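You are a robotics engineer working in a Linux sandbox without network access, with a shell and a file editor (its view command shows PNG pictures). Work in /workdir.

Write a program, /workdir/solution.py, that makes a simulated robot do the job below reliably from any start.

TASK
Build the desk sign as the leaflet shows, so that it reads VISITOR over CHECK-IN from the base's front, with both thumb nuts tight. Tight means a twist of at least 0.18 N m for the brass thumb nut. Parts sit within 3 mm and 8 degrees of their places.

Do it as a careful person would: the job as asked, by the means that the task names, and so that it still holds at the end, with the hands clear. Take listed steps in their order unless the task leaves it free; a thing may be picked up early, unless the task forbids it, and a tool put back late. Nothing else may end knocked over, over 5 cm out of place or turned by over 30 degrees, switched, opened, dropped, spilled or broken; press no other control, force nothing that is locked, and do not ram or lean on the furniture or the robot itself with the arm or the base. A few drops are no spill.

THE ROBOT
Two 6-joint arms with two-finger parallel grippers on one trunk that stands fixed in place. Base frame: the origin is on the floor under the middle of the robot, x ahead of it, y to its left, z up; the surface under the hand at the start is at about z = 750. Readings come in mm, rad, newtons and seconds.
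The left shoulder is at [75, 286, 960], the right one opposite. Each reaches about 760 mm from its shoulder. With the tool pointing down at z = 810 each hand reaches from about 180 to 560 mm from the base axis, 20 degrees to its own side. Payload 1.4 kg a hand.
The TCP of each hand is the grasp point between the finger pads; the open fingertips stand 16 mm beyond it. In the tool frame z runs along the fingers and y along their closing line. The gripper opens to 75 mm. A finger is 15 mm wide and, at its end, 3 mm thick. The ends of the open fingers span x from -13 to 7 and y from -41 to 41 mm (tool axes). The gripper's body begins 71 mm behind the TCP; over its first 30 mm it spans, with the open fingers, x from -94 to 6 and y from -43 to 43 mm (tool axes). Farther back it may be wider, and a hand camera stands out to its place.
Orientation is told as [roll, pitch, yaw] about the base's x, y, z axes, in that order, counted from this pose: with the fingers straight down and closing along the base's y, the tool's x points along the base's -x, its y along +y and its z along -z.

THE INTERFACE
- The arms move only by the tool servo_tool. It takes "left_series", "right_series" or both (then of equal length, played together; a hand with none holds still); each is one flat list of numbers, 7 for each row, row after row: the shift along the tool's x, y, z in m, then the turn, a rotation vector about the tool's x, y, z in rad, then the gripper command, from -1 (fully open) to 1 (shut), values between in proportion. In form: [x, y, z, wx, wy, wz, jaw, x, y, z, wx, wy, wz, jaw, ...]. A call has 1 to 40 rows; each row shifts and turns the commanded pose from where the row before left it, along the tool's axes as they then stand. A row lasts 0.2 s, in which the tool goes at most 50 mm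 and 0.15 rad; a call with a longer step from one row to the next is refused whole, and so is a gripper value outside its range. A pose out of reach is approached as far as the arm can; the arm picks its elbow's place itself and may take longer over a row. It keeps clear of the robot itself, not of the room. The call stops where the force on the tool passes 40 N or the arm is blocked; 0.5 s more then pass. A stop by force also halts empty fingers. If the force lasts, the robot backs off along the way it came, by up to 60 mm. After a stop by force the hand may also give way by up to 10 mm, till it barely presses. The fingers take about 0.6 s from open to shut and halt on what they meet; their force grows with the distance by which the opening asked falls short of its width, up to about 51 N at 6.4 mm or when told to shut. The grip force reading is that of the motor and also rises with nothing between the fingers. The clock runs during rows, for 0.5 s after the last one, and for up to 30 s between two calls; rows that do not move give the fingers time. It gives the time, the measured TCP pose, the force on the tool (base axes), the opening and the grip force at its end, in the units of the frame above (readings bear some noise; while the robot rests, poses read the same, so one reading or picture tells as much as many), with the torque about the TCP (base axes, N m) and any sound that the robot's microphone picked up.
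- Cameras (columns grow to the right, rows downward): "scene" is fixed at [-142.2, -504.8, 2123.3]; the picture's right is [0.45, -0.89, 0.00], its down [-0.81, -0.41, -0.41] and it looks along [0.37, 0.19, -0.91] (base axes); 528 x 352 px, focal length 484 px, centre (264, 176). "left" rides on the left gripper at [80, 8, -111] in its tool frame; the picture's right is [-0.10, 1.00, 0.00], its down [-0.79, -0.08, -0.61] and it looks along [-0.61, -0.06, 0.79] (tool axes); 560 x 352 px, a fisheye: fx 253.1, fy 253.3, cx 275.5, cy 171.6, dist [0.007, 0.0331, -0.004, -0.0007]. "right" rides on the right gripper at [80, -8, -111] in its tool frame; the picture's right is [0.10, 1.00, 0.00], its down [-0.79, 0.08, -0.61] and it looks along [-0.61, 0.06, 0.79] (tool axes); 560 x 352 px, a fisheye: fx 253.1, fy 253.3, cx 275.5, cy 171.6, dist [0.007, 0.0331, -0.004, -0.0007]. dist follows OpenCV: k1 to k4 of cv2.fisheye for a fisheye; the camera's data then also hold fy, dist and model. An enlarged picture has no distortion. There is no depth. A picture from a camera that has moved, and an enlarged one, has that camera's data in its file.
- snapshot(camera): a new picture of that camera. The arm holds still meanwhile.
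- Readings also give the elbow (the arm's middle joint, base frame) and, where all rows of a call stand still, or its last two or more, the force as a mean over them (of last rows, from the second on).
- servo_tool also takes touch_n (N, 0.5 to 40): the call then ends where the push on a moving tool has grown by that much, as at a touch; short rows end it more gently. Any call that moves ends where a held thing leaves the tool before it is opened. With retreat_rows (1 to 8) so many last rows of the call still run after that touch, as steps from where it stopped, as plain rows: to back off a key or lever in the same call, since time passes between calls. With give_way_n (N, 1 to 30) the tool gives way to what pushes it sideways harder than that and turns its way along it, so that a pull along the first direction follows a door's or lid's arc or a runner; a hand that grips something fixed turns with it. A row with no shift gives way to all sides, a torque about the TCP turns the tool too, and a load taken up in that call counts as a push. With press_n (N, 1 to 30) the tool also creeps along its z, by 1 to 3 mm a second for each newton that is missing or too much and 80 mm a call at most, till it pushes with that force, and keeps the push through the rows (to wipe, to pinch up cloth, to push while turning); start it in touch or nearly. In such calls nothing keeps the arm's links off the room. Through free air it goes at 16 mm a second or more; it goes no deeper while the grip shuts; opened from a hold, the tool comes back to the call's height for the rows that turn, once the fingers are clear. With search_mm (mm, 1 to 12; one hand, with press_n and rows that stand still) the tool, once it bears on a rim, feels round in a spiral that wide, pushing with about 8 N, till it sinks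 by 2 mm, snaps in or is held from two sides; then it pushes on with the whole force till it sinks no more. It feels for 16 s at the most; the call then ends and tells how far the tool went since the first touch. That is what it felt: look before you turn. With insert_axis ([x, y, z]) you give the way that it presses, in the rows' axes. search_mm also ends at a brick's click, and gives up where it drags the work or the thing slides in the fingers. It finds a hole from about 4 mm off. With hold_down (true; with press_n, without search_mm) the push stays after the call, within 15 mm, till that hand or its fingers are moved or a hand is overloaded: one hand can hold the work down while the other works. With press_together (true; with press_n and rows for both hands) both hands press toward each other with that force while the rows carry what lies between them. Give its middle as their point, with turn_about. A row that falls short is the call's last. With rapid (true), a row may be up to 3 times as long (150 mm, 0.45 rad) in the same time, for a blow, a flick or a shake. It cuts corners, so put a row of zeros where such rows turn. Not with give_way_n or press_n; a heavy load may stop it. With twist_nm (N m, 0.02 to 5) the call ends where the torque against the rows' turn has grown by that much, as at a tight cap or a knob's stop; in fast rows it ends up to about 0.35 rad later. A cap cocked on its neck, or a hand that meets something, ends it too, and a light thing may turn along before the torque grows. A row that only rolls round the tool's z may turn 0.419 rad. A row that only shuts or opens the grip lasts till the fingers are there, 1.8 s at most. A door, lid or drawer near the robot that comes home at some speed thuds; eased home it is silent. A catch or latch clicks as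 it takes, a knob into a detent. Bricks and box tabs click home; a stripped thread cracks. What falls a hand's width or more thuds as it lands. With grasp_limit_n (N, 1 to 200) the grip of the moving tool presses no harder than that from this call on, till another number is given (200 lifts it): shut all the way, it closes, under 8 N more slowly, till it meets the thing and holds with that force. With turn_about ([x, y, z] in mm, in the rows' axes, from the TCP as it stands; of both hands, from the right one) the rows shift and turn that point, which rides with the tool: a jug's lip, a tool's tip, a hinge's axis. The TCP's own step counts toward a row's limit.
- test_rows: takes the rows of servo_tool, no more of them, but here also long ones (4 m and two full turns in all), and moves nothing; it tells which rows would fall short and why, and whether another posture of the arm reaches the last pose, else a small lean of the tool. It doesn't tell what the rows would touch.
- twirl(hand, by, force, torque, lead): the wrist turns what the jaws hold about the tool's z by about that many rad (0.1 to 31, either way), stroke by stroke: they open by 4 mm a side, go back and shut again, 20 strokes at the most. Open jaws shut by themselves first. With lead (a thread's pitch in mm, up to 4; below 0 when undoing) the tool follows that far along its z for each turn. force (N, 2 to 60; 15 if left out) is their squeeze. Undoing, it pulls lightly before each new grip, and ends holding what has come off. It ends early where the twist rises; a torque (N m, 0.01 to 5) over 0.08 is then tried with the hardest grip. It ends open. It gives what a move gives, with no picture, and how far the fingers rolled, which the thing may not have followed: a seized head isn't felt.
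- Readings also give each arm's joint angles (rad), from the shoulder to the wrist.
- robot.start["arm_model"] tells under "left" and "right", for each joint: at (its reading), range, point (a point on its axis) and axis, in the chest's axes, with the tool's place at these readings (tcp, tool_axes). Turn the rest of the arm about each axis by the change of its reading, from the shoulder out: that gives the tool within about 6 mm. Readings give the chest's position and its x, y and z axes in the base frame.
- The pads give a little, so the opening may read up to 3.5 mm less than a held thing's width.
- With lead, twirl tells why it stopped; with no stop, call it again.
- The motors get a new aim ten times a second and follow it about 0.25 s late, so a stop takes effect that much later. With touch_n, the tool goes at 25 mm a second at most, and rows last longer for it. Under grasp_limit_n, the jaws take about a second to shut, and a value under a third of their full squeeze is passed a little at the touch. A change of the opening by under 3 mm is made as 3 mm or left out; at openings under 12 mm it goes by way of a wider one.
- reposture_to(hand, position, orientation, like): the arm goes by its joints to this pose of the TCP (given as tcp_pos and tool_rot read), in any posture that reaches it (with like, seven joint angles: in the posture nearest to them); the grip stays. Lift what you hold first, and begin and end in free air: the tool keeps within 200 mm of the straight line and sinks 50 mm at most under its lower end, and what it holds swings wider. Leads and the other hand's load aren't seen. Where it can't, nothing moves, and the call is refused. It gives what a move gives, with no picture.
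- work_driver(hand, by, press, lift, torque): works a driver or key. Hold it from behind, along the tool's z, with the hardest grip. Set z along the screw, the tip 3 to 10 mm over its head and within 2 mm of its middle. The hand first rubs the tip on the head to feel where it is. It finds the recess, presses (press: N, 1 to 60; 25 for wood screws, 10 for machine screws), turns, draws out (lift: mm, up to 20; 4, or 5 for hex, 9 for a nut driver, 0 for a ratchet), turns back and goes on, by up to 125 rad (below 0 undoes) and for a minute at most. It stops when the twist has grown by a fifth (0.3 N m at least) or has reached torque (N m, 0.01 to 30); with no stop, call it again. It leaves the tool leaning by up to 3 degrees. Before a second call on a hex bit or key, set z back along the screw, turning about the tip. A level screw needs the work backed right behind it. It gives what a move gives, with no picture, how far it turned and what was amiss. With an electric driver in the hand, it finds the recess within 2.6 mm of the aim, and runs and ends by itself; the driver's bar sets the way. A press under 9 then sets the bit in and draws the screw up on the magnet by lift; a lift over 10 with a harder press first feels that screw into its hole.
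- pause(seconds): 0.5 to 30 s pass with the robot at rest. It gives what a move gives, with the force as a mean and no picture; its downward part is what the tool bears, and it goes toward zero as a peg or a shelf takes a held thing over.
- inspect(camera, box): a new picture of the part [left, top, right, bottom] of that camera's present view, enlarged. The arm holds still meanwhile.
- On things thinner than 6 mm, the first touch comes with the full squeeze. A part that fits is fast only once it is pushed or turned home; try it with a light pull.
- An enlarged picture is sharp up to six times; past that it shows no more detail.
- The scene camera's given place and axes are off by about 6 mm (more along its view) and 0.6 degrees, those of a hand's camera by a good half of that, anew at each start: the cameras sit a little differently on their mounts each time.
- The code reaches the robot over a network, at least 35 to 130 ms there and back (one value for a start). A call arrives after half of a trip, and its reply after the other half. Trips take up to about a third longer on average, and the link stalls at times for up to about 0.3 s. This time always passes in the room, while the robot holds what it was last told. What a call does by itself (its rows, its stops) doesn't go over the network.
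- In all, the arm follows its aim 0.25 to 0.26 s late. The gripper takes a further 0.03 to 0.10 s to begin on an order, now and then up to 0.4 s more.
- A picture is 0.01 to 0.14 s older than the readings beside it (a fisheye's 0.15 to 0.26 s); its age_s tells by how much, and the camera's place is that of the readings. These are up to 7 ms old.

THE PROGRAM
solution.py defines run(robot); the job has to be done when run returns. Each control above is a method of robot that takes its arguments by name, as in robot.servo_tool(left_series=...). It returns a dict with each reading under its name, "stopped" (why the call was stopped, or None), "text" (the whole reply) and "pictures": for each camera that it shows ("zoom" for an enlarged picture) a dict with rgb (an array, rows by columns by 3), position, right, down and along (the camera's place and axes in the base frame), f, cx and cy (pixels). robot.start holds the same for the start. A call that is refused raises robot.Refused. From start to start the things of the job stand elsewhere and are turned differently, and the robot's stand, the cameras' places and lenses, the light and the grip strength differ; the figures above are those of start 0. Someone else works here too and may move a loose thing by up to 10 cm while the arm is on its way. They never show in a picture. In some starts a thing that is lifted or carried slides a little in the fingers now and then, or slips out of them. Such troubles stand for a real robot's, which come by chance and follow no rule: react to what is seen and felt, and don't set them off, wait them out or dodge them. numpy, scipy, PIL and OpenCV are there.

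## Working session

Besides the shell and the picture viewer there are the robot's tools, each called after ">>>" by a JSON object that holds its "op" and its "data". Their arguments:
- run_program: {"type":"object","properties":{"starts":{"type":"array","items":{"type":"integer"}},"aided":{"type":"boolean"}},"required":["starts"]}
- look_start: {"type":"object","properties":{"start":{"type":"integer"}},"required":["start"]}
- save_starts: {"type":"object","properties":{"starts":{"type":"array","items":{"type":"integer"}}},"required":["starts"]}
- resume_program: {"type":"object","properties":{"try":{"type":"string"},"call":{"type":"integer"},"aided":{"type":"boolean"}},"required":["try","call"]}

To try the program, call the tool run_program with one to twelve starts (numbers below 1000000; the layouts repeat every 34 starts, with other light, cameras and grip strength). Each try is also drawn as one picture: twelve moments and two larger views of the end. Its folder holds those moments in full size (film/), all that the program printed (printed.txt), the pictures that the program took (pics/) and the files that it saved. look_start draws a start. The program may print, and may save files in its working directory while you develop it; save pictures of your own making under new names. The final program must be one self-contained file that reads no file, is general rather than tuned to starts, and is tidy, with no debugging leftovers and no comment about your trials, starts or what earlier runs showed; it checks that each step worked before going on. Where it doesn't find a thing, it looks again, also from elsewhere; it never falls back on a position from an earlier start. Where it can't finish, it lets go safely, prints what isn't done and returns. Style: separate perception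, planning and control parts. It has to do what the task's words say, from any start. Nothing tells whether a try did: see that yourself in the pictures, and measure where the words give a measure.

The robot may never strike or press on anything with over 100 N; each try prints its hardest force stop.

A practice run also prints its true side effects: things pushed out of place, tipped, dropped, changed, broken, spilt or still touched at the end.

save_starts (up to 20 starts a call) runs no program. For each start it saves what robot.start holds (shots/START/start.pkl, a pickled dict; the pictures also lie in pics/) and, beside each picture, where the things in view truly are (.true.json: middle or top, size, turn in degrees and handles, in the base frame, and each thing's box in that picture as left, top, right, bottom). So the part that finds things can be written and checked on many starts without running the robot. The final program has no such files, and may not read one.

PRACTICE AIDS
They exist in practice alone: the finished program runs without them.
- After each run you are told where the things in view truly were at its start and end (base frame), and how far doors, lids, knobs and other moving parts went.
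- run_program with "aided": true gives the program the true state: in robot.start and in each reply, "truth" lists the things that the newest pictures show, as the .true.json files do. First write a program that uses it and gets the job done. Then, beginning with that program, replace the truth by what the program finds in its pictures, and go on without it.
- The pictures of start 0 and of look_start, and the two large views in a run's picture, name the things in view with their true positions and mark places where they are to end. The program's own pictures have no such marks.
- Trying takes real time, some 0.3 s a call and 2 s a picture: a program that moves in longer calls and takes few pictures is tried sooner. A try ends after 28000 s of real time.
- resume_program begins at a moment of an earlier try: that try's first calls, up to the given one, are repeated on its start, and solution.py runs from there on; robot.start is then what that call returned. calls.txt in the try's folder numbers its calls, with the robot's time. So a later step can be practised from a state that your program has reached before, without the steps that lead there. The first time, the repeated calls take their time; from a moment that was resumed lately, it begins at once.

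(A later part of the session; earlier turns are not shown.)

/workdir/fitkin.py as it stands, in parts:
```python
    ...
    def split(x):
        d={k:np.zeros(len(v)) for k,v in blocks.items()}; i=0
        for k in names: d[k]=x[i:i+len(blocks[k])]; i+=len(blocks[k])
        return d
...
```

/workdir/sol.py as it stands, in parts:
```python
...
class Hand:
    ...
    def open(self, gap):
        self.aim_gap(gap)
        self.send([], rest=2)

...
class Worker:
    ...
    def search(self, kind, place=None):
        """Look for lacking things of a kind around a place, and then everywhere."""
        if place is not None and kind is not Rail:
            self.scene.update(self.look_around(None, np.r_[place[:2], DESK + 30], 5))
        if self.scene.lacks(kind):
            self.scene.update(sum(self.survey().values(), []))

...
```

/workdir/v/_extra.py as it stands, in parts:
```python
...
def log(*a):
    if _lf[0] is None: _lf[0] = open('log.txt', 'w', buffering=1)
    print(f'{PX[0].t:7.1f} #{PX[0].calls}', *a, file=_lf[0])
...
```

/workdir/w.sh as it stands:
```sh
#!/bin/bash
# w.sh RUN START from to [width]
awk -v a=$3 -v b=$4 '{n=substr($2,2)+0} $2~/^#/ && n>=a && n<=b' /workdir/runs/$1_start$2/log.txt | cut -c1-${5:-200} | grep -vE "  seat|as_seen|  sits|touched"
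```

```bash
cd /workdir && awk '$2=="#221"||($2~/^#/ && substr($2,2)+0>=205 && substr($2,2)+0<=262)' runs/037_start35/log.txt | grep -vE "want|  err|TRIM" | cut -c1-200 | head -50; echo; ./w.sh 037 49 790 975 220 | grep -vE "want|  err|TRIM"
```

```text
  441.2 #207   seat 1.0  [ 1.2  4.9 -3.2]
  441.2 #208   in hand fit 0.80 (tool axes) [ 0.  -0.  -0.   0.  -0.1 -0. ]
  441.2 #208   as_seen fit 0.87 [-0.  -0.3  0.2  0.1]
  441.2 #208   touched [ 2.   5.2 -2.1] side -1
  443.4 #209   seat 1.0  [ 0.6  2.4 -3.1]
  445.0 #210   seat 1.0  [-2.8 -1.2 -3.1]
  448.8 #211   seat 0.3  [-0.9  0.7 -7.9]
  451.2 #212   seat 0.0  [ 0.1  0.6 -7.4]
  459.6 #217   as_seen fit 0.93 [-0.   0.1  1.  -0.4]
  459.6 #217   sits TileC@[ 409 -183  789] False [inf inf]
  462.5 #219   as_seen fit 0.92 [-0.1  0.8 -0.2 -1.1]
  462.5 #219   sits TileC@[ 409 -183  789] False [inf inf]
  465.3 #221   as_seen fit 0.87 [-0.3  0.9  0.1 -0.1]
  465.3 #221   sits TileC@[ 409 -183  789] False [inf inf]
  465.3 #221 TROUBLE tile C doesn't sit in its slot TileC@[ 409 -183  789] < check_tiles put_tile work run <module> _run_code
  465.3 #221 STEP recover
  470.4 #224  search Tile [ 409.28 -183.19  789.  ]
  495.8 #234  now ['Rail@[ 504 -200  764]', 'Rail@[ 565 -200  764]', 'TileV@[401 201 763]', 'Tile@[ 605 -459  774]', 'TileK@[ 661 -454  774]', 'TileI@[ 273 -643  774]', 'TileI@[ 524 -552  779]', 'Tile
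  495.8 #234 STEP put_tile CHECK-IN 3
  503.0 #236   read Tile@[ 406 -182  792] ('C', False)
  508.3 #238   read Tile@[677 -74 820] (None, False)
  511.1 #240   read Tile@[677 -74 820] (None, False)
  513.8 #242   read Tile@[677 -74 820] (None, False)
  520.8 #244   read Tile@[677 -74 820] (None, False)
  531.3 #250   study TileC@[ 406 -184  790] [ 406.1 -182.2  791.8] z[0.15 0.02 0.99] yaw-6 -> [ 405.9 -184.2  790.2] z[ 0.16 -0.    0.99] yaw-0 fit 0.68
  531.3 #250  pick right TileC@[ 406 -184  790] [ 405.9 -184.2  790.2] z[ 0.16 -0.    0.99] yaw-0 w12 z[ 0.    0.17 -0.98] tip[ 0. -8.  7.] c0.7
  537.0 #252   confirm TileC@[ 406 -184  790] fit 0.63 [ 0.  -0.  -1.2  0.3  0.4  0.2] OK 1
  542.8 #255   held gap 12.0
  545.8 #257   in hand fit 0.82 (tool axes) [ 0.   0.9 -0.  -1.8 -0.5  2. ]
  545.8 #257   as_seen fit 0.88 [ 0.2 -0.5  0.8  0.5]
  553.3 #261   seat 1.0  [ 2.9  4.1 -3.1]
  553.3 #262   in hand fit 0.87 (tool axes) [ 0.   0.1 -0.   0.   0.  -0. ]
  553.3 #262   as_seen fit 0.90 [ 0.1 -0.5  0.7  0. ]
  553.3 #262   touched [ 3.8  4.2 -1.8] side -1

 1784.6 #795   turn 32.4 (aim 31.4) M 0.11 gap 25.0 at [2.1 0.5 8.7]
 1788.5 #796   turn -39.8 (aim -40.6) M 0.11 gap 25.0 at [ 1.6 -1.   8.7]
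 1792.3 #797   turn -112.2 (aim -112.6) M 0.08 gap 25.0 at [-0.   0.5  8.1]
 1811.5 #803   turn 32.2 (aim 31.4) M 0.12 gap 25.2 at [2.  0.4 8.4]
 1815.4 #804   turn -40.1 (aim -40.6) M 0.07 gap 25.2 at [ 1.7 -1.2  8.4]
 1819.3 #805   turn -112.2 (aim -112.6) M 0.05 gap 25.2 at [-0.2  0.1  8. ]
 1838.0 #811   turn 32.0 (aim 31.4) M 0.1 gap 24.8 at [1.9 0.4 8.4]
 1841.8 #812   turn -40.0 (aim -40.6) M 0.06 gap 24.8 at [ 1.5 -0.1  8.8]
 1845.7 #813   turn -112.2 (aim -112.6) M 0.06 gap 24.8 at [0.3 0.9 8.5]
 1864.4 #819   turn 32.6 (aim 31.4) M 0.13 gap 25.0 at [3.9 1.2 9. ]
 1868.2 #820   turn -40.1 (aim -40.6) M 0.05 gap 18.0 at [10.3 -8.5  9. ]
 1870.7 #821   REPLY t: 1870.7 | left_tcp_pos: [195.0, 514.3, 986.4] | left_tool_rot: [-0.004, 0.001, 0.979] | left_wrist_force: [-0.3, 0.0, 0.2] | left_moment: [-0.01, -0.02, -0.02] | left_finger_gap: 30.2 | left_grasp_
 1870.7 #821 TROUBLE the right arm stopped: stopped in row 6 (right hand): the held thing left the tool; the commanded pose is now the measured one None < send follow push turn run_down run
 1870.7 #821 STEP recover
 1877.1 #825 STEP tighten_nut (0.0, -152.0)
 1898.1 #833   turn 32.7 (aim 31.4) M 0.17 gap 25.2 at [ 0.9 -0.9  8.8]
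 1902.0 #834   turn -39.9 (aim -40.6) M 0.1 gap 25.0 at [-2.3  2.2  9.1]
 1906.0 #835   turn -111.4 (aim -112.6) M 0.16 gap 25.2 at [2.6 6.1 8.8]
 1924.8 #841   turn 32.8 (aim 31.4) M 0.21 gap 25.5 at [4.4 1.8 8.6]
 1928.6 #842   turn -40.1 (aim -40.6) M 0.09 gap 25.2 at [-2.6  3.1  8.9]
 1932.7 #843   turn -111.3 (aim -112.6) M 0.17 gap 25.2 at [0.9 1.  8.7]
 1951.4 #849   turn 32.8 (aim 31.4) M 0.18 gap 25.5 at [2.4 0.8 9. ]
 1955.2 #850   turn -39.7 (aim -40.6) M 0.09 gap 25.2 at [-2.6  3.   8.9]
 1959.3 #851   turn -111.2 (aim -112.6) M 0.2 gap 25.2 at [2.6 5.9 9. ]
 1978.6 #857   REPLY t: 1978.6 | left_tcp_pos: [195.1, 514.3, 986.5] | left_tool_rot: [-0.004, 0.001, 0.979] | left_wrist_force: [-0.6, 0.4, 0.5] | left_mean force: [-0.04, 0.04, 0.16] | left_moment: [0.0, 0.0, 0.04] | l
 1978.6 #857 TROUBLE the right arm stopped: stopped in row 16 (right hand): the held thing left the tool; the commanded pose is now the measured one None < send follow push turn run_down run
 1978.6 #857 STEP recover
 1985.0 #861 STEP tighten_nut (0.0, -152.0)
 2003.1 #869   turn 32.6 (aim 31.4) M 0.21 gap 25.2 at [ 1.4 -0.1  7.6]
 2006.9 #870   turn -39.8 (aim -40.6) M 0.17 gap 25.0 at [-0.5  0.6  8.2]
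 2010.8 #871   turn -111.5 (aim -112.6) M 0.24 gap 25.0 at [-0.7 -3.   7.9]
 2029.9 #877   turn 32.3 (aim 31.4) M 0.24 gap 25.2 at [ 0.6 -0.5  8.9]
 2033.8 #878   turn -40.0 (aim -40.6) M 0.14 gap 25.2 at [-1.3  1.3  9.3]
 2037.8 #879   turn -111.8 (aim -112.6) M 0.2 gap 25.0 at [ 0.3 -0.1  9. ]
 2056.8 #885   turn 32.6 (aim 31.4) M 0.17 gap 25.2 at [ 0.1 -1.1  8.6]
 2060.6 #886   turn -39.8 (aim -40.6) M 0.16 gap 25.2 at [-1.   0.7  8.9]
 2064.5 #887   turn -111.3 (aim -112.6) M 0.2 gap 25.0 at [0.1 0.2 8.9]
 2083.5 #893   turn 32.6 (aim 31.4) M 0.19 gap 25.2 at [ 0.1 -0.9  8.1]
 2087.3 #894   turn -39.9 (aim -40.6) M 0.19 gap 25.2 at [-1.4  0.7  8.7]
 2091.2 #895   turn -111.5 (aim -112.6) M 0.21 gap 24.8 at [-0.2 -1.1  8.7]
 2110.3 #901   turn 32.9 (aim 31.4) M 0.22 gap 25.2 at [ 0.4 -0.3  8.6]
 2114.2 #902   turn -39.8 (aim -40.6) M 0.13 gap 25.2 at [-0.7  0.6  9.3]
 2118.5 #903   turn -111.4 (aim -112.6) M 0.22 gap 24.8 at [0.3 0.1 8.6]
 2136.8 #909   turn 32.7 (aim 31.4) M 0.24 gap 25.0 at [1.7 0.4 8.2]
 2140.8 #910   turn -39.6 (aim -40.6) M 0.15 gap 25.2 at [-0.6  0.6  8.8]
 2144.7 #911   turn -111.3 (aim -112.6) M 0.17 gap 24.8 at [-0.1  0.   8.9]
 2163.5 #917   turn 32.6 (aim 31.4) M 0.18 gap 25.0 at [ 1.8 -0.   8.4]
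 2167.3 #918   turn -39.7 (aim -40.6) M 0.17 gap 25.5 at [-3.   2.6  8.8]
 2171.4 #919   turn -111.6 (aim -112.6) M 0.19 gap 24.8 at [-0.4 -0.4  8.7]
 2190.6 #925   turn 32.7 (aim 31.4) M 0.19 gap 25.0 at [1.9 0.6 8.2]
 2194.7 #926   turn -39.6 (aim -40.6) M 0.17 gap 25.2 at [-0.7  0.6  8.7]
 2198.8 #927   turn -111.5 (aim -112.6) M 0.21 gap 25.0 at [1.2 4.8 8.8]
 2217.5 #933   turn 32.8 (aim 31.4) M 0.22 gap 25.0 at [4.8 2.2 8.5]
 2221.1 #934   REPLY t: 2221.1 | left_tcp_pos: [195.2, 514.3, 986.5] | left_tool_rot: [-0.002, 0.001, 0.981] | left_wrist_force: [-0.1, -0.4, -1.0] | left_moment: [0.01, 0.02, -0.03] | left_finger_gap: 30.2 | left_grasp_
 2221.1 #934 TROUBLE the right arm stopped: stopped in row 12 (right hand): the held thing left the tool; the commanded pose is now the measured one None < send follow push turn run_down run
 2221.1 #934 STEP recover
 2227.8 #938 STEP tighten_nut (0.0, -152.0)
 2247.5 #946   turn 32.4 (aim 31.4) M 0.23 gap 25.0 at [2.1 0.2 8.6]
 2251.6 #947   turn -39.9 (aim -40.6) M 0.17 gap 25.2 at [-0.9  0.7  8.6]
 2255.7 #948   turn -111.8 (aim -112.6) M 0.17 gap 25.0 at [0.1 0.4 8.9]
 2274.5 #954   turn 33.1 (aim 31.4) M 0.27 gap 25.0 at [1.4 0.3 8.1]
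 2274.5 #954  tighten [0.23 0.17 0.17]
 2282.5 #959   turn 54.7 (aim 52.2) M 0.43 gap 24.8 at [ 0.3 -1.   8.6]
 2284.4 #960   turn 54.1 (aim 51.3) M 0.44 gap 24.8 at [ 0.3 -1.   8.7]
 2286.2 #961   turn 53.4 (aim 50.7) M 0.45 gap 24.8 at [ 0.4 -1.   8.6]
 2288.1 #962   turn 52.8 (aim 50.0) M 0.43 gap 24.8 at [ 0.3 -1.1  9.1]
 2289.9 #963   turn 52.2 (aim 49.4) M 0.43 gap 24.8 at [ 0.3 -1.   8.9]
 2291.8 #964   turn 51.5 (aim 48.8) M 0.48 gap 24.8 at [ 0.2 -1.1  9. ]
 2293.6 #965   turn 51.1 (aim 48.1) M 0.43 gap 24.8 at [ 0.2 -1.1  8.5]
 2295.5 #966   turn 50.4 (aim 47.7) M 0.41 gap 24.8 at [ 0.2 -1.1  8.6]
 2297.3 #967   turn 49.9 (aim 47.0) M 0.47 gap 24.8 at [ 0.2 -1.   8.5]
 2299.2 #968   turn 49.3 (aim 46.5) M 0.48 gap 24.8 at [ 0.3 -1.   8.6]
 2301.1 #969   turn 48.7 (aim 45.9) M 0.49 gap 24.8 at [ 0.3 -0.7  9. ]
 2302.9 #970   turn 48.2 (aim 45.3) M 0.47 gap 24.8 at [ 0.1 -0.7  8.9]
 2302.9 #970  tight True
 2310.8 #975   rise Nut@[ 309 -303  888] 0.3 fit 0.78
 2310.8 #975 STEP start_nut (0.0, 152.0)
```

```bash
cd /workdir && cat src/45_adjust.py | sed -n 60,156p; sed -n 1,200p src/50_find.py
```

```text
            picture, thing = sighting.picture, sighting.thing
            errors, by_camera, by_thing = misfit(sighting)
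            blocks = []
            if isinstance(thing, Fingertips):
                blocks.append((columns[picture.arm][Arm.MOUNT], by_camera * Arm.SPREAD[Arm.MOUNT]))
            else:
                if picture in columns:
                    blocks.append((columns[picture], by_camera * wobble))
                if picture.arm in columns:
                    if picture.response is None:
                        picture.response = picture.arm.camera_response(picture.joints, picture.preload)
                    blocks.append((columns[picture.arm], by_camera @ picture.response))
                if thing in loose:
                    blocks.append((columns[thing], by_thing @ loose[thing][1]))
            if not blocks:
                continue
            index = np.concatenate([b[0] for b in blocks])
            slopes = np.concatenate([b[1] for b in blocks], axis=1)
            weighted = slopes.T / (1 + (errors / tolerance)**2)
            matrix[np.ix_(index, index)] += weighted @ slopes
            gradient[index] += weighted @ errors
        step = -np.linalg.solve(matrix, gradient)
        for arm in arms:
            arm.assume(arm.errors + step[columns[arm]] * Arm.SPREAD)
        for picture in pictures:
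            picture.wobble = picture.wobble + step[columns[picture]] * wobble
            picture.update()
        for thing, (_, spread) in loose.items():
            thing.pose = nudged(thing.pose, spread @ step[columns[thing]])


def refine(thing, pictures, others, reaches, spread=FREE, far=520.0, wobble=None):
    """Fit a thing's pose to its edges in pictures whose poses stay; gives the agreement."""
    pictures = [copy.copy(p) for p in pictures if np.linalg.norm(p.eye - thing.place) < far]
    expected, sightings = thing.pose, []
    for reach in reaches:
        sightings = [p.sight(thing, reach, others) for p in pictures]
        adjust(sightings, {thing: (expected, spread)}, wobble=wobble, rounds=3, tolerance=max(1.5, reach))
    return agreement(sightings)


def sight_fingers(arm, pictures):
    """Fit the camera's mount to the fingers, which stay dark while all else changes."""
    picture = copy.copy(pictures[0])
    picture.rgb = np.sort([p.rgb for p in pictures], axis=0)[-2]
    for reach in (9, 5, 2.5, 1.5):
        sighting = picture.sight(Fingertips(picture), reach)
        adjust([sighting], {}, [arm], tolerance=max(1.5, 2 * reach))
    for other in pictures:
        other.update()
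    return sighting


def tile_spots(picture):
    """Middles of the blue patches that have a tile's size, as pixels."""
    count, labels, stats, middles = cv2.connectedComponentsWithStats(picture.mask("blue"))
    cut = np.bincount(labels[picture.mask("open") == 0], minlength=count) > 0
    distance = np.linalg.norm(picture.on_level(middles, SPOT_HEIGHT) - picture.eye, axis=1)
    area = stats[:, cv2.CC_STAT_AREA] * (distance / picture.focal[0])**2
    return middles[~cut & (distance < 520) & (area > 250) & (area < 2200)]


def align_roughly(arm, pictures):
    """Fit an arm's errors so that the tiles fall on the same spots in all its pictures."""
    spots = [tile_spots(p) for p in pictures]
    owner = np.concatenate([np.full(len(s), i) for i, s in enumerate(spots)])
    responses = [p.pose[:3, :3] @ arm.camera_response(p.joints, p.preload).reshape(2, 3, -1)
                 for p in pictures]
    free = np.ones(len(Arm.SPREAD), bool)
    free[Arm.MOUNT] = False
    rise = np.zeros(len(owner))
    for width in (22, 18, 15, 12, 10, 8, 6, 5, 4, 4, 3, 3):
        places, slopes, leans = [], [], []
        for picture, pixels, (turn, move) in zip(pictures, spots, responses):
            rays = picture.on_level(pixels, SPOT_HEIGHT) - picture.eye
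            motion = move + np.cross(turn.T, rays[:, None]).transpose(0, 2, 1)
            motion -= (rays / rays[:, 2:])[:, :, None] * motion[:, 2:]
            places.append((picture.eye + rays)[:, :2])
            slopes.append(motion[:, :2] * free)
            leans.append(SPOT_SPREAD * rays[:, :2] / rays[:, 2:])
        places, slopes, leans = map(np.concatenate, (places, slopes, leans))
        lifted = places + leans * rise[:, None]
        first, second = cKDTree(lifted).query_pairs(3 * width, output_type="ndarray").T
        weights = np.exp(-((lifted[first] - lifted[second])**2).sum(1) / (2 * width**2))
        weights *= owner[first] != owner[second]
        links = coo_matrix((weights > 0.3, (first, second)), (len(owner),) * 2).toarray()
        count, group = connected_components(links, directed=False)
        slopes = np.concatenate([slopes, leans[:, :, None] * np.eye(count)[group][:, None]], axis=2)
        slopes = slopes[first] - slopes[second]
        weighted = (slopes * weights[:, None, None] / (3 * width**2)).reshape(-1, slopes.shape[2]).T
        matrix = np.eye(len(weighted)) + weighted @ slopes.reshape(-1, len(weighted))
        gradient = np.r_[free * (arm.errors - Arm.TYPICAL) / Arm.SPREAD, np.zeros(count)]
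        step = -np.linalg.solve(matrix, gradient + weighted @ (places[first] - places[second]).ravel())
        arm.assume(arm.errors + step[:len(free)] * Arm.SPREAD)
        rise = step[len(free):][group]
        for picture in pictures:
            picture.update()

# ======================================================================================
# Perception: finding the things
# ======================================================================================

WORK_LOW, WORK_HIGH = np.array([100.0, -860.0]), np.array([800.0, 600.0])
LOW_SPOTS, HIGH_SPOTS = (19, 8, 32), (75, 95)  # heights of things on the desk, and on the sign
STOREY = POST_STEPS[1][1] - POST_STEPS[0][1]


def level_grid(height, step, low=WORK_LOW, high=WORK_HIGH):
    x, y = np.meshgrid(np.arange(low[0], high[0], step), np.arange(low[1], high[1], step),
                       indexing="ij")
    return np.stack([x, y, np.full_like(x, height)], -1)


def poll(pictures, name, points, far=480.0, things=()):
    """In how many pictures each point is seen, and in what share of them it has that colour."""
    views, hits = np.zeros(points.shape[:-1]), np.zeros(points.shape[:-1])
    for picture in pictures:
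        near = ((points - picture.eye)**2).sum(-1) < far**2
        if near.any():
            seen, hit = picture.shows(name, points[near])
            clear = ~picture.hidden(points[near], things)
            views[near] += seen & clear
            hits[near] += hit & clear
    return views, hits / np.maximum(views, 1)


def shades(pictures, points, far):
    """The log brightness of the points in each picture, masked where they aren't seen."""
    layers = []
    for picture in pictures:
        seen = picture.shows("open", points)[0] & (((points - picture.eye)**2).sum(-1) < far**2)
        grey = np.log(sample(picture.rgb.mean(2), picture.project(points)) + 6)
        layers.append(np.ma.array(grey, mask=~seen))
    return np.ma.stack(layers)


def match_pattern(evidence, grid, pattern, yaws, apart, count):
    """The best poses on the desk of a pattern in a map, with their scores."""
    step = grid[1, 0, 0] - grid[0, 0, 0]
    offsets = level_grid(0, step, (-190, -190), (190.5, 190.5))
    best, turn = np.full(evidence.shape, -np.inf), np.zeros(evidence.shape)
    for yaw in yaws:
        kernel = sum(weight * region / region.sum() for weight, region
                     in pattern(*np.moveaxis(offsets @ rot_z(yaw), 2, 0)[:2]))
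        score = cv2.filter2D(evidence.astype(np.float32), -1, kernel.astype(np.float32),
                             borderType=cv2.BORDER_CONSTANT)
        turn[score > best] = yaw
        best = np.maximum(best, score)
    matches = []
    for _ in range(count):
        cell = np.unravel_index(best.argmax(), best.shape)
        pose = frame(rot_z(turn[cell]), (*grid[cell][:2], DESK))
        matches.append((best[cell], pose))
        best[np.all(np.abs(transform(inverse(pose), grid)[..., :2]) < apart, axis=-1)] = -np.inf
    return matches


def wood_strips(pictures, half_width, height, yaws):
    """Poses on the desk of the long wooden strips, the most distinct first."""
    def pattern(x, y):
        across, along = np.abs(x) - half_width, np.abs(y) - HALF_LENGTH
        return ((1.0, (across < 0) & (along < 0)), (-0.8, (np.abs(across - 11) < 9) & (along < 0)),
                (-0.2, (across < 0) & (np.abs(along - 11) < 9)))

    grid = level_grid(DESK + height, 2.0)
    near_views, near_share = poll(pictures, "wood", grid)
    views, share = poll(pictures, "wood", grid, 750.0)
    evidence = (2 * np.where(near_views > 0, near_share, share) - 1) * (views > 0)
    return [pose for score, pose in match_pattern(evidence, grid, pattern, yaws, (24, 300), 6)
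            if score > 0.6]


def find_base(pictures):
    """The strip that bears the posts."""
    def post_score(pose):
        scores = []
        for post in Base.posts:
            around = level_grid(0, 3.0, (-9, -9), (10, 10)) + (*post, 0)
            points = transform(pose, around[:, :, None] + np.arange(30, 110, 10)[:, None] * UP)
            scores.append(poll(pictures, "brass", points)[1].mean(-1).max())
        return max(scores) + min(scores)

    strips = wood_strips(pictures, 20, BASE_TOP - 6, np.arange(-45, 46, 1.5) * DEG)
    scores = [post_score(pose) for pose in strips]
    return Base(strips[np.argmax(scores)]) if scores and max(scores) > 0.5 else None


def find_rails(pictures, base):
    """The rails that lie about: for each kind the one that fits best."""
    found = {}
    for pose in wood_strips(pictures, 14, 20, np.arange(-90, 90, 1.5) * DEG):
        if np.abs(transform(inverse(base.pose), pose[:3, 3])[0]) < 25:
            continue
        rails = [Rail(raised(pose, 14), slotted) for slotted in (False, True)]
        fits = [refine(rail, pictures, [base], (8, 5, 3, 2), LEVEL, 650) for rail in rails]
        slotted = int(fits[1] > 0.6 and fits[1] > fits[0] - 0.15)
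        if fits[slotted] > max(0.5, found.get(slotted, (0,))[0]):
            found[slotted] = fits[slotted], rails[slotted]
    return [rail for _, rail in found.values()]


def find_on_posts(thing, pictures, base, others):
    """A list that holds the rail or the nut if it hangs on the posts, and else nothing."""
    def agreement_at(pose):
        thing.pose = base.pose @ pose
        return agreement(sight_all(pictures, [thing], 4, others))

    if isinstance(thing, Nut):
        poses = [shift(*post, height) for post in Base.posts for height in NUT_SEAT + np.arange(0, 15, 3.5)]
        poses = [pose for pose in poses if all(other.distance(transform(base.pose @ pose, (8, 0, 0))) > 0
                                               for other in others if isinstance(other, Nut))]
    else:
        heights = np.arange(thing.seat, POST_TIP, 7.0)
        poses = [frame(rot_x((far - near) / (2 * POST_Y)), (near + far) / 2 * UP)
                 for near in heights for far in heights if abs(far - near) < 40]
    if not poses:
        return []
    thing.pose = base.pose @ max(poses, key=agreement_at)
    spread = np.r_[2 * DEG, 2 * DEG, 0.3 * DEG, 1.0, 1.0, 4.0]
    return [thing] if refine(thing, pictures, others, (4, 3, 2), spread, 650, UNSURE) > 0.55 else []


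def find_trays(pictures):
    def pattern(x, y):
        inside = np.maximum(np.abs(x) - 100, np.abs(y) - 85)
        slot = np.min([np.maximum(np.abs(x - a) - 6.5, np.abs(y - b) - 15.5) for a, b in Tray.slots], 0)
        return ((-1.0, slot < 0), (1.0, (slot > 1) & (slot < 8)),
                (1.0, np.abs(inside + 4) < 3), (-1.0, np.abs(inside - 4) < 3))

    grid = level_grid(DESK + TRAY_TOP, 2.0)
    layers = shades(pictures, grid, 430.0)
    detail = np.ma.stack([layer - cv2.blur(layer.data, (15, 15)) for layer in layers])
    evidence = np.clip(detail.mean(0).filled(0), -0.12, 0.12)
    matches = match_pattern(evidence, grid, pattern, np.arange(-30, 31, 1.5) * DEG, (170, 150), 2)
    return [Tray(pose) for score, pose in matches if score > 0.1]


def find_leaflet(pictures, base):
    """The leaning plane behind the base that shows the leaflet's dark plan of the sign."""
    def board(x, y, yaw):
        return base.pose @ frame(rot_z(yaw), (x, y, 0))

    step, low = 4.0, np.array([130.0, -330.0, 0.0])
    volume = np.stack([level_grid(z, step, low[:2], (450, 260)) for z in np.arange(0, 84, step)], 2)
    layers = shades(pictures, transform(base.pose, volume), 620.0)
    shade = (layers - np.ma.median(layers.reshape(len(layers), -1), axis=1)[:, None, None, None])
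    shade = shade.mean(0).filled(0)
    y, z = (a.ravel() for a in np.meshgrid(np.arange(-215, -4, 5.0), np.arange(18, 90, 3.0)))
    border = (np.abs(np.c_[y, z] - Leaflet.plan_middle[1:]) - Leaflet.plan_half[1:]).max(1)
    dark, light = np.abs(border + 4) < 3, np.abs(border - 5) < 4
    probes = transform(Leaflet.face, np.c_[0 * y, y, z][dark | light])
    weights = (light / light.sum() - dark / dark.sum())[dark | light]
    places = level_grid(0, 3.0, (150, -90), (350, 110)).reshape(-1, 3)
    results = []
    for yaw in np.arange(-20, 21, 2) * DEG:
        cells = (places[:, None] + probes @ rot_z(yaw).T - low) / step
        scores = ndimage.map_coordinates(shade, np.moveaxis(cells, 2, 0), order=1) @ weights
        results.append((scores.max(), *places[scores.argmax(), :2], yaw))
    score, *where = max(results)
    if score < 0.25:
        return None
    leaflet = Leaflet(board(*where))
    refine(leaflet, pictures, [base], (8, 5, 3, 2), ON_LEVEL, 650)
    return leaflet


def settled(pose, within=5 * DEG):
    """The pose set level if it is nearly so, and whether it was."""
    axis = np.abs(pose[2, :3]).argmax()
    upright = pose[:3, axis] * np.sign(pose[2, axis])
    if upright[2] < np.cos(within):
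        return pose, False
    turn = unit(np.cross(upright, UP)) * np.arccos(min(upright[2], 1))
    return nudged(pose, np.r_[turn, 0, 0, 0]), True


def coloured_spots(pictures, colour, known, heights):
    """Spots that have the colour in nearly all the pictures that show them."""
    spots = []
    for height in heights:
        grid = level_grid(DESK + height, 3.0)
        views, share = poll(pictures, colour, grid, 520.0)
        marked = (views >= 2) & (share > 0.65)
        for thing in known:
            marked[marked] = thing.distance(grid[marked]) > 5
        labels = ndimage.label(marked)[0]
        weight = ndimage.uniform_filter(marked * 1.0, 5) * marked
        while weight.max() > 0.35:
            cell = np.unravel_index(weight.argmax(), weight.shape)
            around = (np.linalg.norm(grid - grid[cell], axis=-1) < 30) & (labels == labels[cell])
            spot = grid[around].mean(0)
            weight[around] = 0
            if all(np.linalg.norm((spot - other)[:2]) > 22 for other in spots):
                spots.append(spot)
    return spots
```

```bash
cd /workdir && sed -n 200,336p src/50_find.py; sed -n 1,45p src/45_adjust.py; sed -n 150,231p src/70_plan.py
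```

```text
class Hull:
    """The volume around a spot that has a colour in all pictures."""

    STEP = 2.5

    def __init__(self, pictures, colour, spot):
        self.floor = DESK + STOREY * (spot[2] - DESK > STOREY)
        self.low = np.r_[spot[:2] - 50, self.floor - 10]
        heights = np.arange(self.low[2], spot[2] + 55, self.STEP)
        volume = np.stack([level_grid(z, self.STEP, self.low, self.low + 101) for z in heights], 2)
        self.share = np.clip((poll(pictures, colour, volume, 520.0)[1] - 0.4) / 0.5, 0, 1)

    def fill(self, inside, shell, axes, origins):
        """For many poses, how well a shape's inner points are in and its outer points are out."""
        points = np.einsum("nij,pj->inp", axes, np.r_[inside, shell]) + origins.T[:, :, None]
        values = ndimage.map_coordinates(self.share, (points - self.low[:, None, None]) / self.STEP,
                                         order=1)
        sunk = np.maximum(self.floor + 1 - points[2, :, :len(inside)].min(1), 0)
        return values[:, :len(inside)].mean(1) - 0.7 * values[:, len(inside):].mean(1) - 0.05 * sunk

    def best_pose(self, inside, shell, axes, origins, spread):
        """Improve the best of these poses by random steps; gives its score and the pose."""
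        random = np.random.default_rng(0)
        for scale in (1, 0.8, 0.6, 0.4, 0.25):
            parents = np.repeat(np.argsort(-self.fill(inside, shell, axes, origins))[:5], 30)
            steps = random.normal(0, scale, (len(parents), 6)) * spread
            steps[::30] = 0
            axes = Rotation.from_rotvec(steps[:, :3]).as_matrix() @ axes[parents]
            origins = origins[parents] + steps[:, 3:]
        scores = self.fill(inside, shell, axes, origins)
        return scores.max(), frame(axes[scores.argmax()], origins[scores.argmax()])


def tile_guesses(hull, spot, plain):
    """Likely poses of a tile: standing, on its side, flat, and leaning."""
    lattice = np.array(list(itertools.product((-1, 0, 1), (-1, -0.4, 0.4, 1), (-1, -0.5, 0, 0.5, 1))))
    inside = lattice * (TILE / 2 - 2)
    shell = np.concatenate([np.where(np.arange(3) == k, lattice * (TILE / 2 + 3.5), inside)[
        np.abs(lattice[:, k]) == 1] for k in range(3)])
    random, count, level, leaning = np.random.default_rng(0), 500, [], []
    rests = [(np.eye(3), 26), (np.eye(3), 37), (np.eye(3), 46), (rot_x(np.pi / 2), 17), (rot_x(np.pi / 2), 27),
             (rot_y(np.pi / 2), 6), (rot_y(np.pi / 2), 17), (rot_y(np.pi / 2), 27)]
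    for rest, height in rests[:1 if plain else None]:
        axes = Rotation.from_euler("z", random.uniform(0, np.pi, count)).as_matrix() @ rest
        origins = np.c_[spot[:2] + random.uniform(-13, 13, (count, 2)), np.full(count, hull.floor + height)]
        level.append((*hull.best_pose(inside, shell, axes, origins, np.r_[0, 0, 0.15, 2.5, 2.5, 0]), LEVEL))
        if not plain and height < 30:
            leaning.append((*hull.best_pose(inside, shell, axes, origins, np.r_[[0.2] * 3, [3.0] * 3]), FREE))
    return level[:1] + sorted(level[1:], key=lambda g: -g[0]) + sorted(leaning, key=lambda g: -g[0])


def nut_guesses(hull, spot, plain):
    """Likely poses of a nut: upright, and with its axis in other directions."""
    inside = np.r_[circle(10.5, 6, 10), circle(10.5, -1, 10), circle(5, 3, 5), circle(7, -6, 8)]
    shell = np.r_[circle(16, 6, 12), circle(16, -1, 12), circle(7, 11, 6), circle(13, -7, 8),
                  circle(6, -11, 5)]
    random, count, guesses = np.random.default_rng(0), 200, []
    turns = [rot_z(yaw * DEG) @ rot_y(tilt * DEG)
             for tilt in (45, 90, 135) for yaw in range(0, 360, 45)] + [rot_y(np.pi)]
    for turn in [np.eye(3), *turns * (not plain)]:
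        origins = np.c_[spot[:2] + random.uniform(-9, 9, (count, 2)), hull.floor + random.uniform(8, 32, count)]
        pose = hull.best_pose(inside, shell, np.tile(turn, (count, 1, 1)), origins, np.r_[0, 0, 0, 2, 2, 2])
        guesses.append((*pose, FREE if guesses else LEVEL))
    return guesses[:1] + sorted(guesses[1:], key=lambda g: -g[0])[:12]


def fit_at(kind, pictures, spot, others, plain=False, wobble=None):
    """The tile or nut at a spot, with how well it agrees; the plainest pose that fits wins."""
    guess = tile_guesses if kind is Tile else nut_guesses
    guesses = guess(Hull(pictures, kind.colour, spot), spot, plain)
    top, best = max(guess[0] for guess in guesses), (0.0, None)
    for number, (score, pose, spread) in enumerate(guesses):
        if score < max(0.25, top - 0.25 if number else 0):
            continue
        thing = kind(pose)
        fit = refine(thing, pictures, others, (4, 2.5, 2), spread, wobble=wobble)
        if fit > best[0] + (0.06 if spread is FREE and best[1] and settled(best[1].pose)[1] else 0):
            best = fit, thing
        if best[0] > 0.78:
            break
    return best


def find_loose(kind, pictures, others, plain=False, least=0.3, wobble=None, heights=LOW_SPOTS):
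    """The tiles, or the nuts, that the pictures show besides those among the other things."""
    found = []
    known = [t for t in others if isinstance(t, (kind, Leaflet)) or (kind is Nut and isinstance(t, Base))]
    pictures = [picture.blind_to([t for t in others if isinstance(t, kind)]) for picture in pictures]
    for spot in coloured_spots(pictures, kind.colour, known, heights):
        if any(thing.distance(spot) < 3 for thing in found):
            continue
        fit, thing = fit_at(kind, pictures, spot, [*others, *found], plain, wobble)
        if fit > least and all(t.distance(thing.place) > 3 for t in [*found, *known]):
            found.append(thing)
    return found


def resting(thing):
    """What is expected of a thing's pose: level if it nearly is so, on the desk if near it."""
    pose, level = settled(thing.pose, 4 * DEG)
    if not level:
        return thing.pose, FREE
    lift = pose[2, 3] - DESK - (np.abs(pose[2, :3]) @ TILE / 2 if isinstance(thing, Tile) else 0)
    if isinstance(thing, Base) or (isinstance(thing, Tile) and abs(lift) < 2):
        return raised(pose, -lift), ON_LEVEL
    return pose, LEVEL


def sight_all(pictures, things, reach, others=()):
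    return [p.sight(thing, reach, [*things, *others]) for p in pictures for thing in things
            if np.linalg.norm(p.eye - thing.place) < 480 + min(thing.radius, 170)]


def calibrate_arm(arm, pictures):
    """Fit one arm's errors to its own pictures; gives its fingers' sighting and its base."""
    def standing(tile):
        return raised(settled(tile.pose)[0], SPOT_HEIGHT - 2 - tile.place[2]), UPRIGHT

    fingers = sight_fingers(arm, pictures)
    align_roughly(arm, pictures)
    tiles = find_loose(Tile, pictures, [], plain=True, least=0.4)
    for reach in (5, 4, 3):
        sightings = sight_all(pictures, tiles, reach)
        adjust([fingers, *sightings], {t: standing(t) for t in tiles}, [arm], tolerance=reach)
        tiles = [t for t in tiles if agreement([s for s in sightings if s.thing is t]) > 0.4]
    base = find_base(pictures)
    if base is not None:
        refine(base, pictures, tiles, (10, 6, 4), np.r_[[2 * DEG] * 3, [10.0] * 3], 700)
        level = frame(rot_z(heading(base.pose[:3, 0])), (*base.place[:2], DESK))
        for reach in (4, 3):
            loose = {base: (level, ON_LEVEL), **{t: standing(t) for t in tiles}}
            sightings = sight_all(pictures, [base, *tiles], reach)
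            adjust([fingers, *sightings], loose, [arm], tolerance=reach)
        if agreement([s for s in sightings if s.thing is base]) < 0.3:
            base = None
    return fingers, base

# ======================================================================================
# Perception: fitting arms and things to what is seen
# ======================================================================================

# How far a picture's pose may be off: in the survey to which the arm is fitted, and elsewhere.
WOBBLE, UNSURE = np.r_[[0.08 * DEG] * 3, [0.35] * 3], np.r_[[0.3 * DEG] * 3, [0.6] * 3]
FREE = np.r_[[30 * DEG] * 3, [30.0] * 3]
LEVEL = np.r_[1e-5, 1e-5, 30 * DEG, 30.0, 30.0, 10.0]
ON_LEVEL = np.r_[LEVEL[:5], 1e-3]
UPRIGHT = np.r_[0.3 * DEG, 0.3 * DEG, 30 * DEG, 30.0, 30.0, 3.0]
SPOT_HEIGHT, SPOT_SPREAD = DESK + 28, 6.0


def spread_along(pose, spread):
    """A spread that is given in a pose's own axes."""
    return np.kron(np.eye(2), pose[:3, :3]) * spread


def misfit(sighting):
    """Errors of a sighting, and how they change with the camera's and the thing's twist."""
    picture, thing = sighting.picture, sighting.thing
    world = transform(thing.pose, sighting.points)
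    local = (world - picture.eye) @ picture.pose[:3, :3]
    normals = sighting.normals / np.linalg.norm(local, axis=1, keepdims=True)
    turned = normals @ picture.pose[:3, :3].T
    return ((normals * local).sum(1), -np.c_[np.cross(local, normals), normals],
            np.c_[np.cross(world - thing.place, turned), turned])


def agreement(sightings):
    """About the share of the expected edge points that were found where they belong."""
    good = sum(np.exp(-(misfit(s)[0] / 3)**2).sum() for s in sightings if len(s.points))
    return good / max(sum(s.expected for s in sightings), 20)


def adjust(sightings, loose, arms=(), wobble=WOBBLE, rounds=4, tolerance=1.5):
    """Robust least squares over arm errors, single pictures' poses and things' poses.

    `loose` maps each thing that may move to its expected pose and the spread about it: six
    numbers for the base's axes, or a matrix whose columns are the twists of one spread.
    """
    loose = {thing: (pose, np.diag(spread) if spread.ndim == 1 else spread)
             for thing, (pose, spread) in loose.items()}
    sightings = [s for s in sightings if len(s.points)]
             (290, 30, 985, -15, 0, -10), (260, 130, 960, -80, 0, 0), (450, 130, 960, -90, -15, 10),
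             (460, 330, 975, -95, 10, 0), (260, 400, 975, -85, 0, 0), (240, 330, 985, -20, 0, 0)],
    "right": [(290, -230, 985, 0, 0, 0), (250, -60, 975, 30, -8, 0), (400, -120, 975, -60, 0, 15),
              (430, -330, 965, -105, 0, 0), (260, -380, 985, -100, 10, 0), (400, -500, 965, -115, 0, 10),
              (220, -560, 975, -50, -5, 0), (260, -660, 975, 35, 0, 0), (470, -540, 975, 65, 5, -12),
              (250, -440, 960, 75, -10, 0), (430, -300, 950, 95, 0, 0), (330, -140, 945, 100, -20, 0),
              (250, -230, 985, 115, 10, -15)]}
PARKED = {"left": (200, 520, 985, 55), "right": (200, -520, 985, -55)}

Target = namedtuple("Target", "thing points normal facing used apart")


def read_posture(arm, place):
    """The joints for a place given as x, y, z and yaw, pitch, roll in degrees."""
    return arm.backward(tool_down(place[:3], *np.array(place[3:]) * DEG))


def survey_postures(arm, attempt):
    """High postures from which one arm sees its half of the desk; others at each attempt."""
    change = np.array([0.1 * np.sin(2.2 * attempt), 0, 0.03 * (attempt % 3), 0, 0, 0])
    postures = [read_posture(arm, place) + change for place in SURVEY[arm.side]]
    return [joints * [1, 1, 1, 1, 1, 1 - 0.25 * (attempt % 2)] for joints in postures]


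def face_target(tile, used):
    """A tile's letter face, to be seen from ahead, and not again from the places used."""
    return Target(tile, transform(tile.pose, face_points((9, 13))[::13, ::18].reshape(-1, 3)),
                  -tile.pose[:3, 0], (0.4, 1.0), used, 15 * DEG)


def spot_target(thing, place, size, used):
    """What is at a place, to be seen aslant from above, and from another side than before."""
    return Target(thing, place + np.r_[circle(size, 4, 4), [(0, 0, 4)]], UP, (0.55, 0.93), used, 40 * DEG)


class Lookouts:
    """Postures all over the desk from which one arm's camera can look."""

    def __init__(self, arm, lens, base):
        self.arm, self.lens = arm, lens
        reaches = [arm.backward(tool_down((60 + out, arm.foot[1], height), 0, pitch * DEG))
                   for out in (170, 250, 330, 400, 460, 520) for height in (860, 940)
                   for pitch in (-25, 0, 20)]
        postures = np.array([joints + np.array([azimuth, 0, 0, 0, 0, spin]) * DEG for joints in reaches
                             for azimuth in range(-72, 73, 12) for spin in range(-108, 109, 36)])
        postures = postures[arm.room(postures) > 0.05]
        tools = np.array([arm.true_tool(joints) for joints in postures])
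        x, y = tools[:, :2, 3].T
        keep = (x > 170) & (x < base.place[0] + 190) & (np.abs(y - base.place[1]) < 520)
        keep &= y * np.sign(arm.foot[1]) > -220
        self.postures, self.cameras = postures[keep], tools[keep] @ arm.true_mount

    def worths(self, target):
        """How well each lookout shows a target, if nothing is in between."""
        eyes, middle = self.cameras[:, :3, 3], target.points.mean(0)
        local = np.einsum("npi,nij->npj", target.points - eyes[:, None], self.cameras[:, :3, :3])
        good = self.lens.shows_at("open", self.lens.pixels(local))[0].all(1)
        good &= (unit(local)[..., 2] > 0.68).all(1)
        ways, distance = unit(eyes - middle), np.linalg.norm(eyes - middle, axis=1)
        facing = ways @ target.normal
        good &= (facing > target.facing[0]) & (facing < target.facing[1]) & (distance < 520)
        for eye in target.used:
            good &= ways @ unit(eye - middle) < np.cos(target.apart)
        return good * (1 + np.minimum(facing, 0.7) * 250 / np.maximum(distance, 200))

    def choose(self, targets, scene, joints):
        """The best lookout for these targets: its score, its posture and the targets it shows."""
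        worths = np.array([self.worths(target) for target in targets]).T
        effort = (np.abs(self.postures - joints) * [0.4, 0.3, 0.3, 0.2, 0.2, 0.15]).max(1)
        hopes = np.where(worths.any(1), worths.sum(1) - effort, -np.inf)
        obstacles, best = Obstacles(scene.things()), (-np.inf, None, [])
        for k in np.argsort(-hopes)[:300]:
            if hopes[k] <= best[0]:
                break
            if obstacles.allow(self.arm, self.postures[k], gripper_points(MAX_GAP), 30.0):
                view = self.lens.seen_from(self.postures[k])
                shown = [i for i in np.flatnonzero(worths[k])
                         if not view.hidden(targets[i].points, scene.things(targets[i].thing), 1.5).any()]
                score = worths[k, shown].sum() - effort[k]
                if shown and score > best[0]:
                    best = score, self.postures[k], [targets[i] for i in shown]
        return best
```

```bash
cd /workdir && cat runs/*/log.txt 2>/dev/null | grep -oE "arm stopped: .*<" | sed -E 's/[0-9]+/N/g' | cut -c1-150 | sort | uniq -c | sort -rn | head -20; cat src/00_head.py; grep -n "class Trouble" -A8 src/*.py; python - <<'EOF'
import re,glob,numpy as np
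v=[]
for f in glob.glob('/workdir/runs/03[47]_start*/log.txt'):
    o=[]
    for l in open(f):
        m=re.search(r'turn (\S+) \(aim (\S+)\) M (\S+) gap (\S+) at \[(.*)\]',l)
        if m:
            a=np.array(m.group(5).split(),float); o.append(np.hypot(*a[:2]))
    if o: print(f[-22:-8],len(o),np.percentile(o,[10,50,90,99,100]).round(1))
EOF
```

```text
      6 arm stopped: stopped in row N (right hand): the held thing left the tool; the commanded pose is now the measured one None <
      6 arm stopped: stopped in row N (right hand): the force on the tool passed its limit at N N (the readings are from after the stop); the commanded pose i
      5 arm stopped: stopped in row N (left hand): the force on the tool passed its limit at N N (the readings are from after the stop); the commanded pose is
      4 arm stopped: it fell short None <
      2 arm stopped: stopped in row N (right hand): the arm was blocked; the commanded pose is now the measured one None <
      1 arm stopped: stopped in row N (left hand): the arm was blocked (hand on the robot's body); the commanded pose is now the measured one None <
      1 arm stopped: stopped in row N (left hand): the arm was blocked (arm near the robot's body); the commanded pose is now the measured one None <
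"""Build the desk sign: VISITOR over CHECK-IN, both thumb nuts tight.

Parts: geometry and models, perception, planning, control, the job.
Lengths are in mm, angles in rad, poses are 4 x 4 matrices in the robot's base frame.
"""
import copy
import functools
import itertools
from collections import Counter, namedtuple

import cv2
import numpy as np
from scipy import ndimage
from scipy.sparse import coo_matrix
from scipy.sparse.csgraph import connected_components
from scipy.spatial import ConvexHull, cKDTree
from scipy.spatial.transform import Rotation


class Trouble(Exception):
    """A step didn't work out; `thing` is no longer where it was thought to be."""

    def __init__(self, message, thing=None):
        super().__init__(message)
        self.thing = thing

src/00_head.py:20:class Trouble(Exception):
src/00_head.py-21-    """A step didn't work out; `thing` is no longer where it was thought to be."""
src/00_head.py-22-
src/00_head.py-23-    def __init__(self, message, thing=None):
src/00_head.py-24-        super().__init__(message)
src/00_head.py-25-        self.thing = thing
src/00_head.py-26-
ns/037_start49 79 [ 0.5  1.3  4.   8.1 13.4]
ns/034_start46 84 [0.9 2.2 3.5 4.5 4.5]
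ns/037_start35 38 [0.6 2.5 3.3 4.2 4.6]
ns/034_start43 34 [0.5 1.4 2.4 3.  3.2]
ns/034_start54 37 [0.7 2.4 3.7 4.4 4.6]
ns/034_start53 36 [0.7 1.3 2.4 2.6 2.6]
ns/034_start51 36 [1.3 2.  2.7 3.8 3.9]
ns/034_start49 36 [1.2 1.8 2.6 3.4 3.7]
ns/034_start35 41 [0.6 2.  2.6 3.2 3.2]
```

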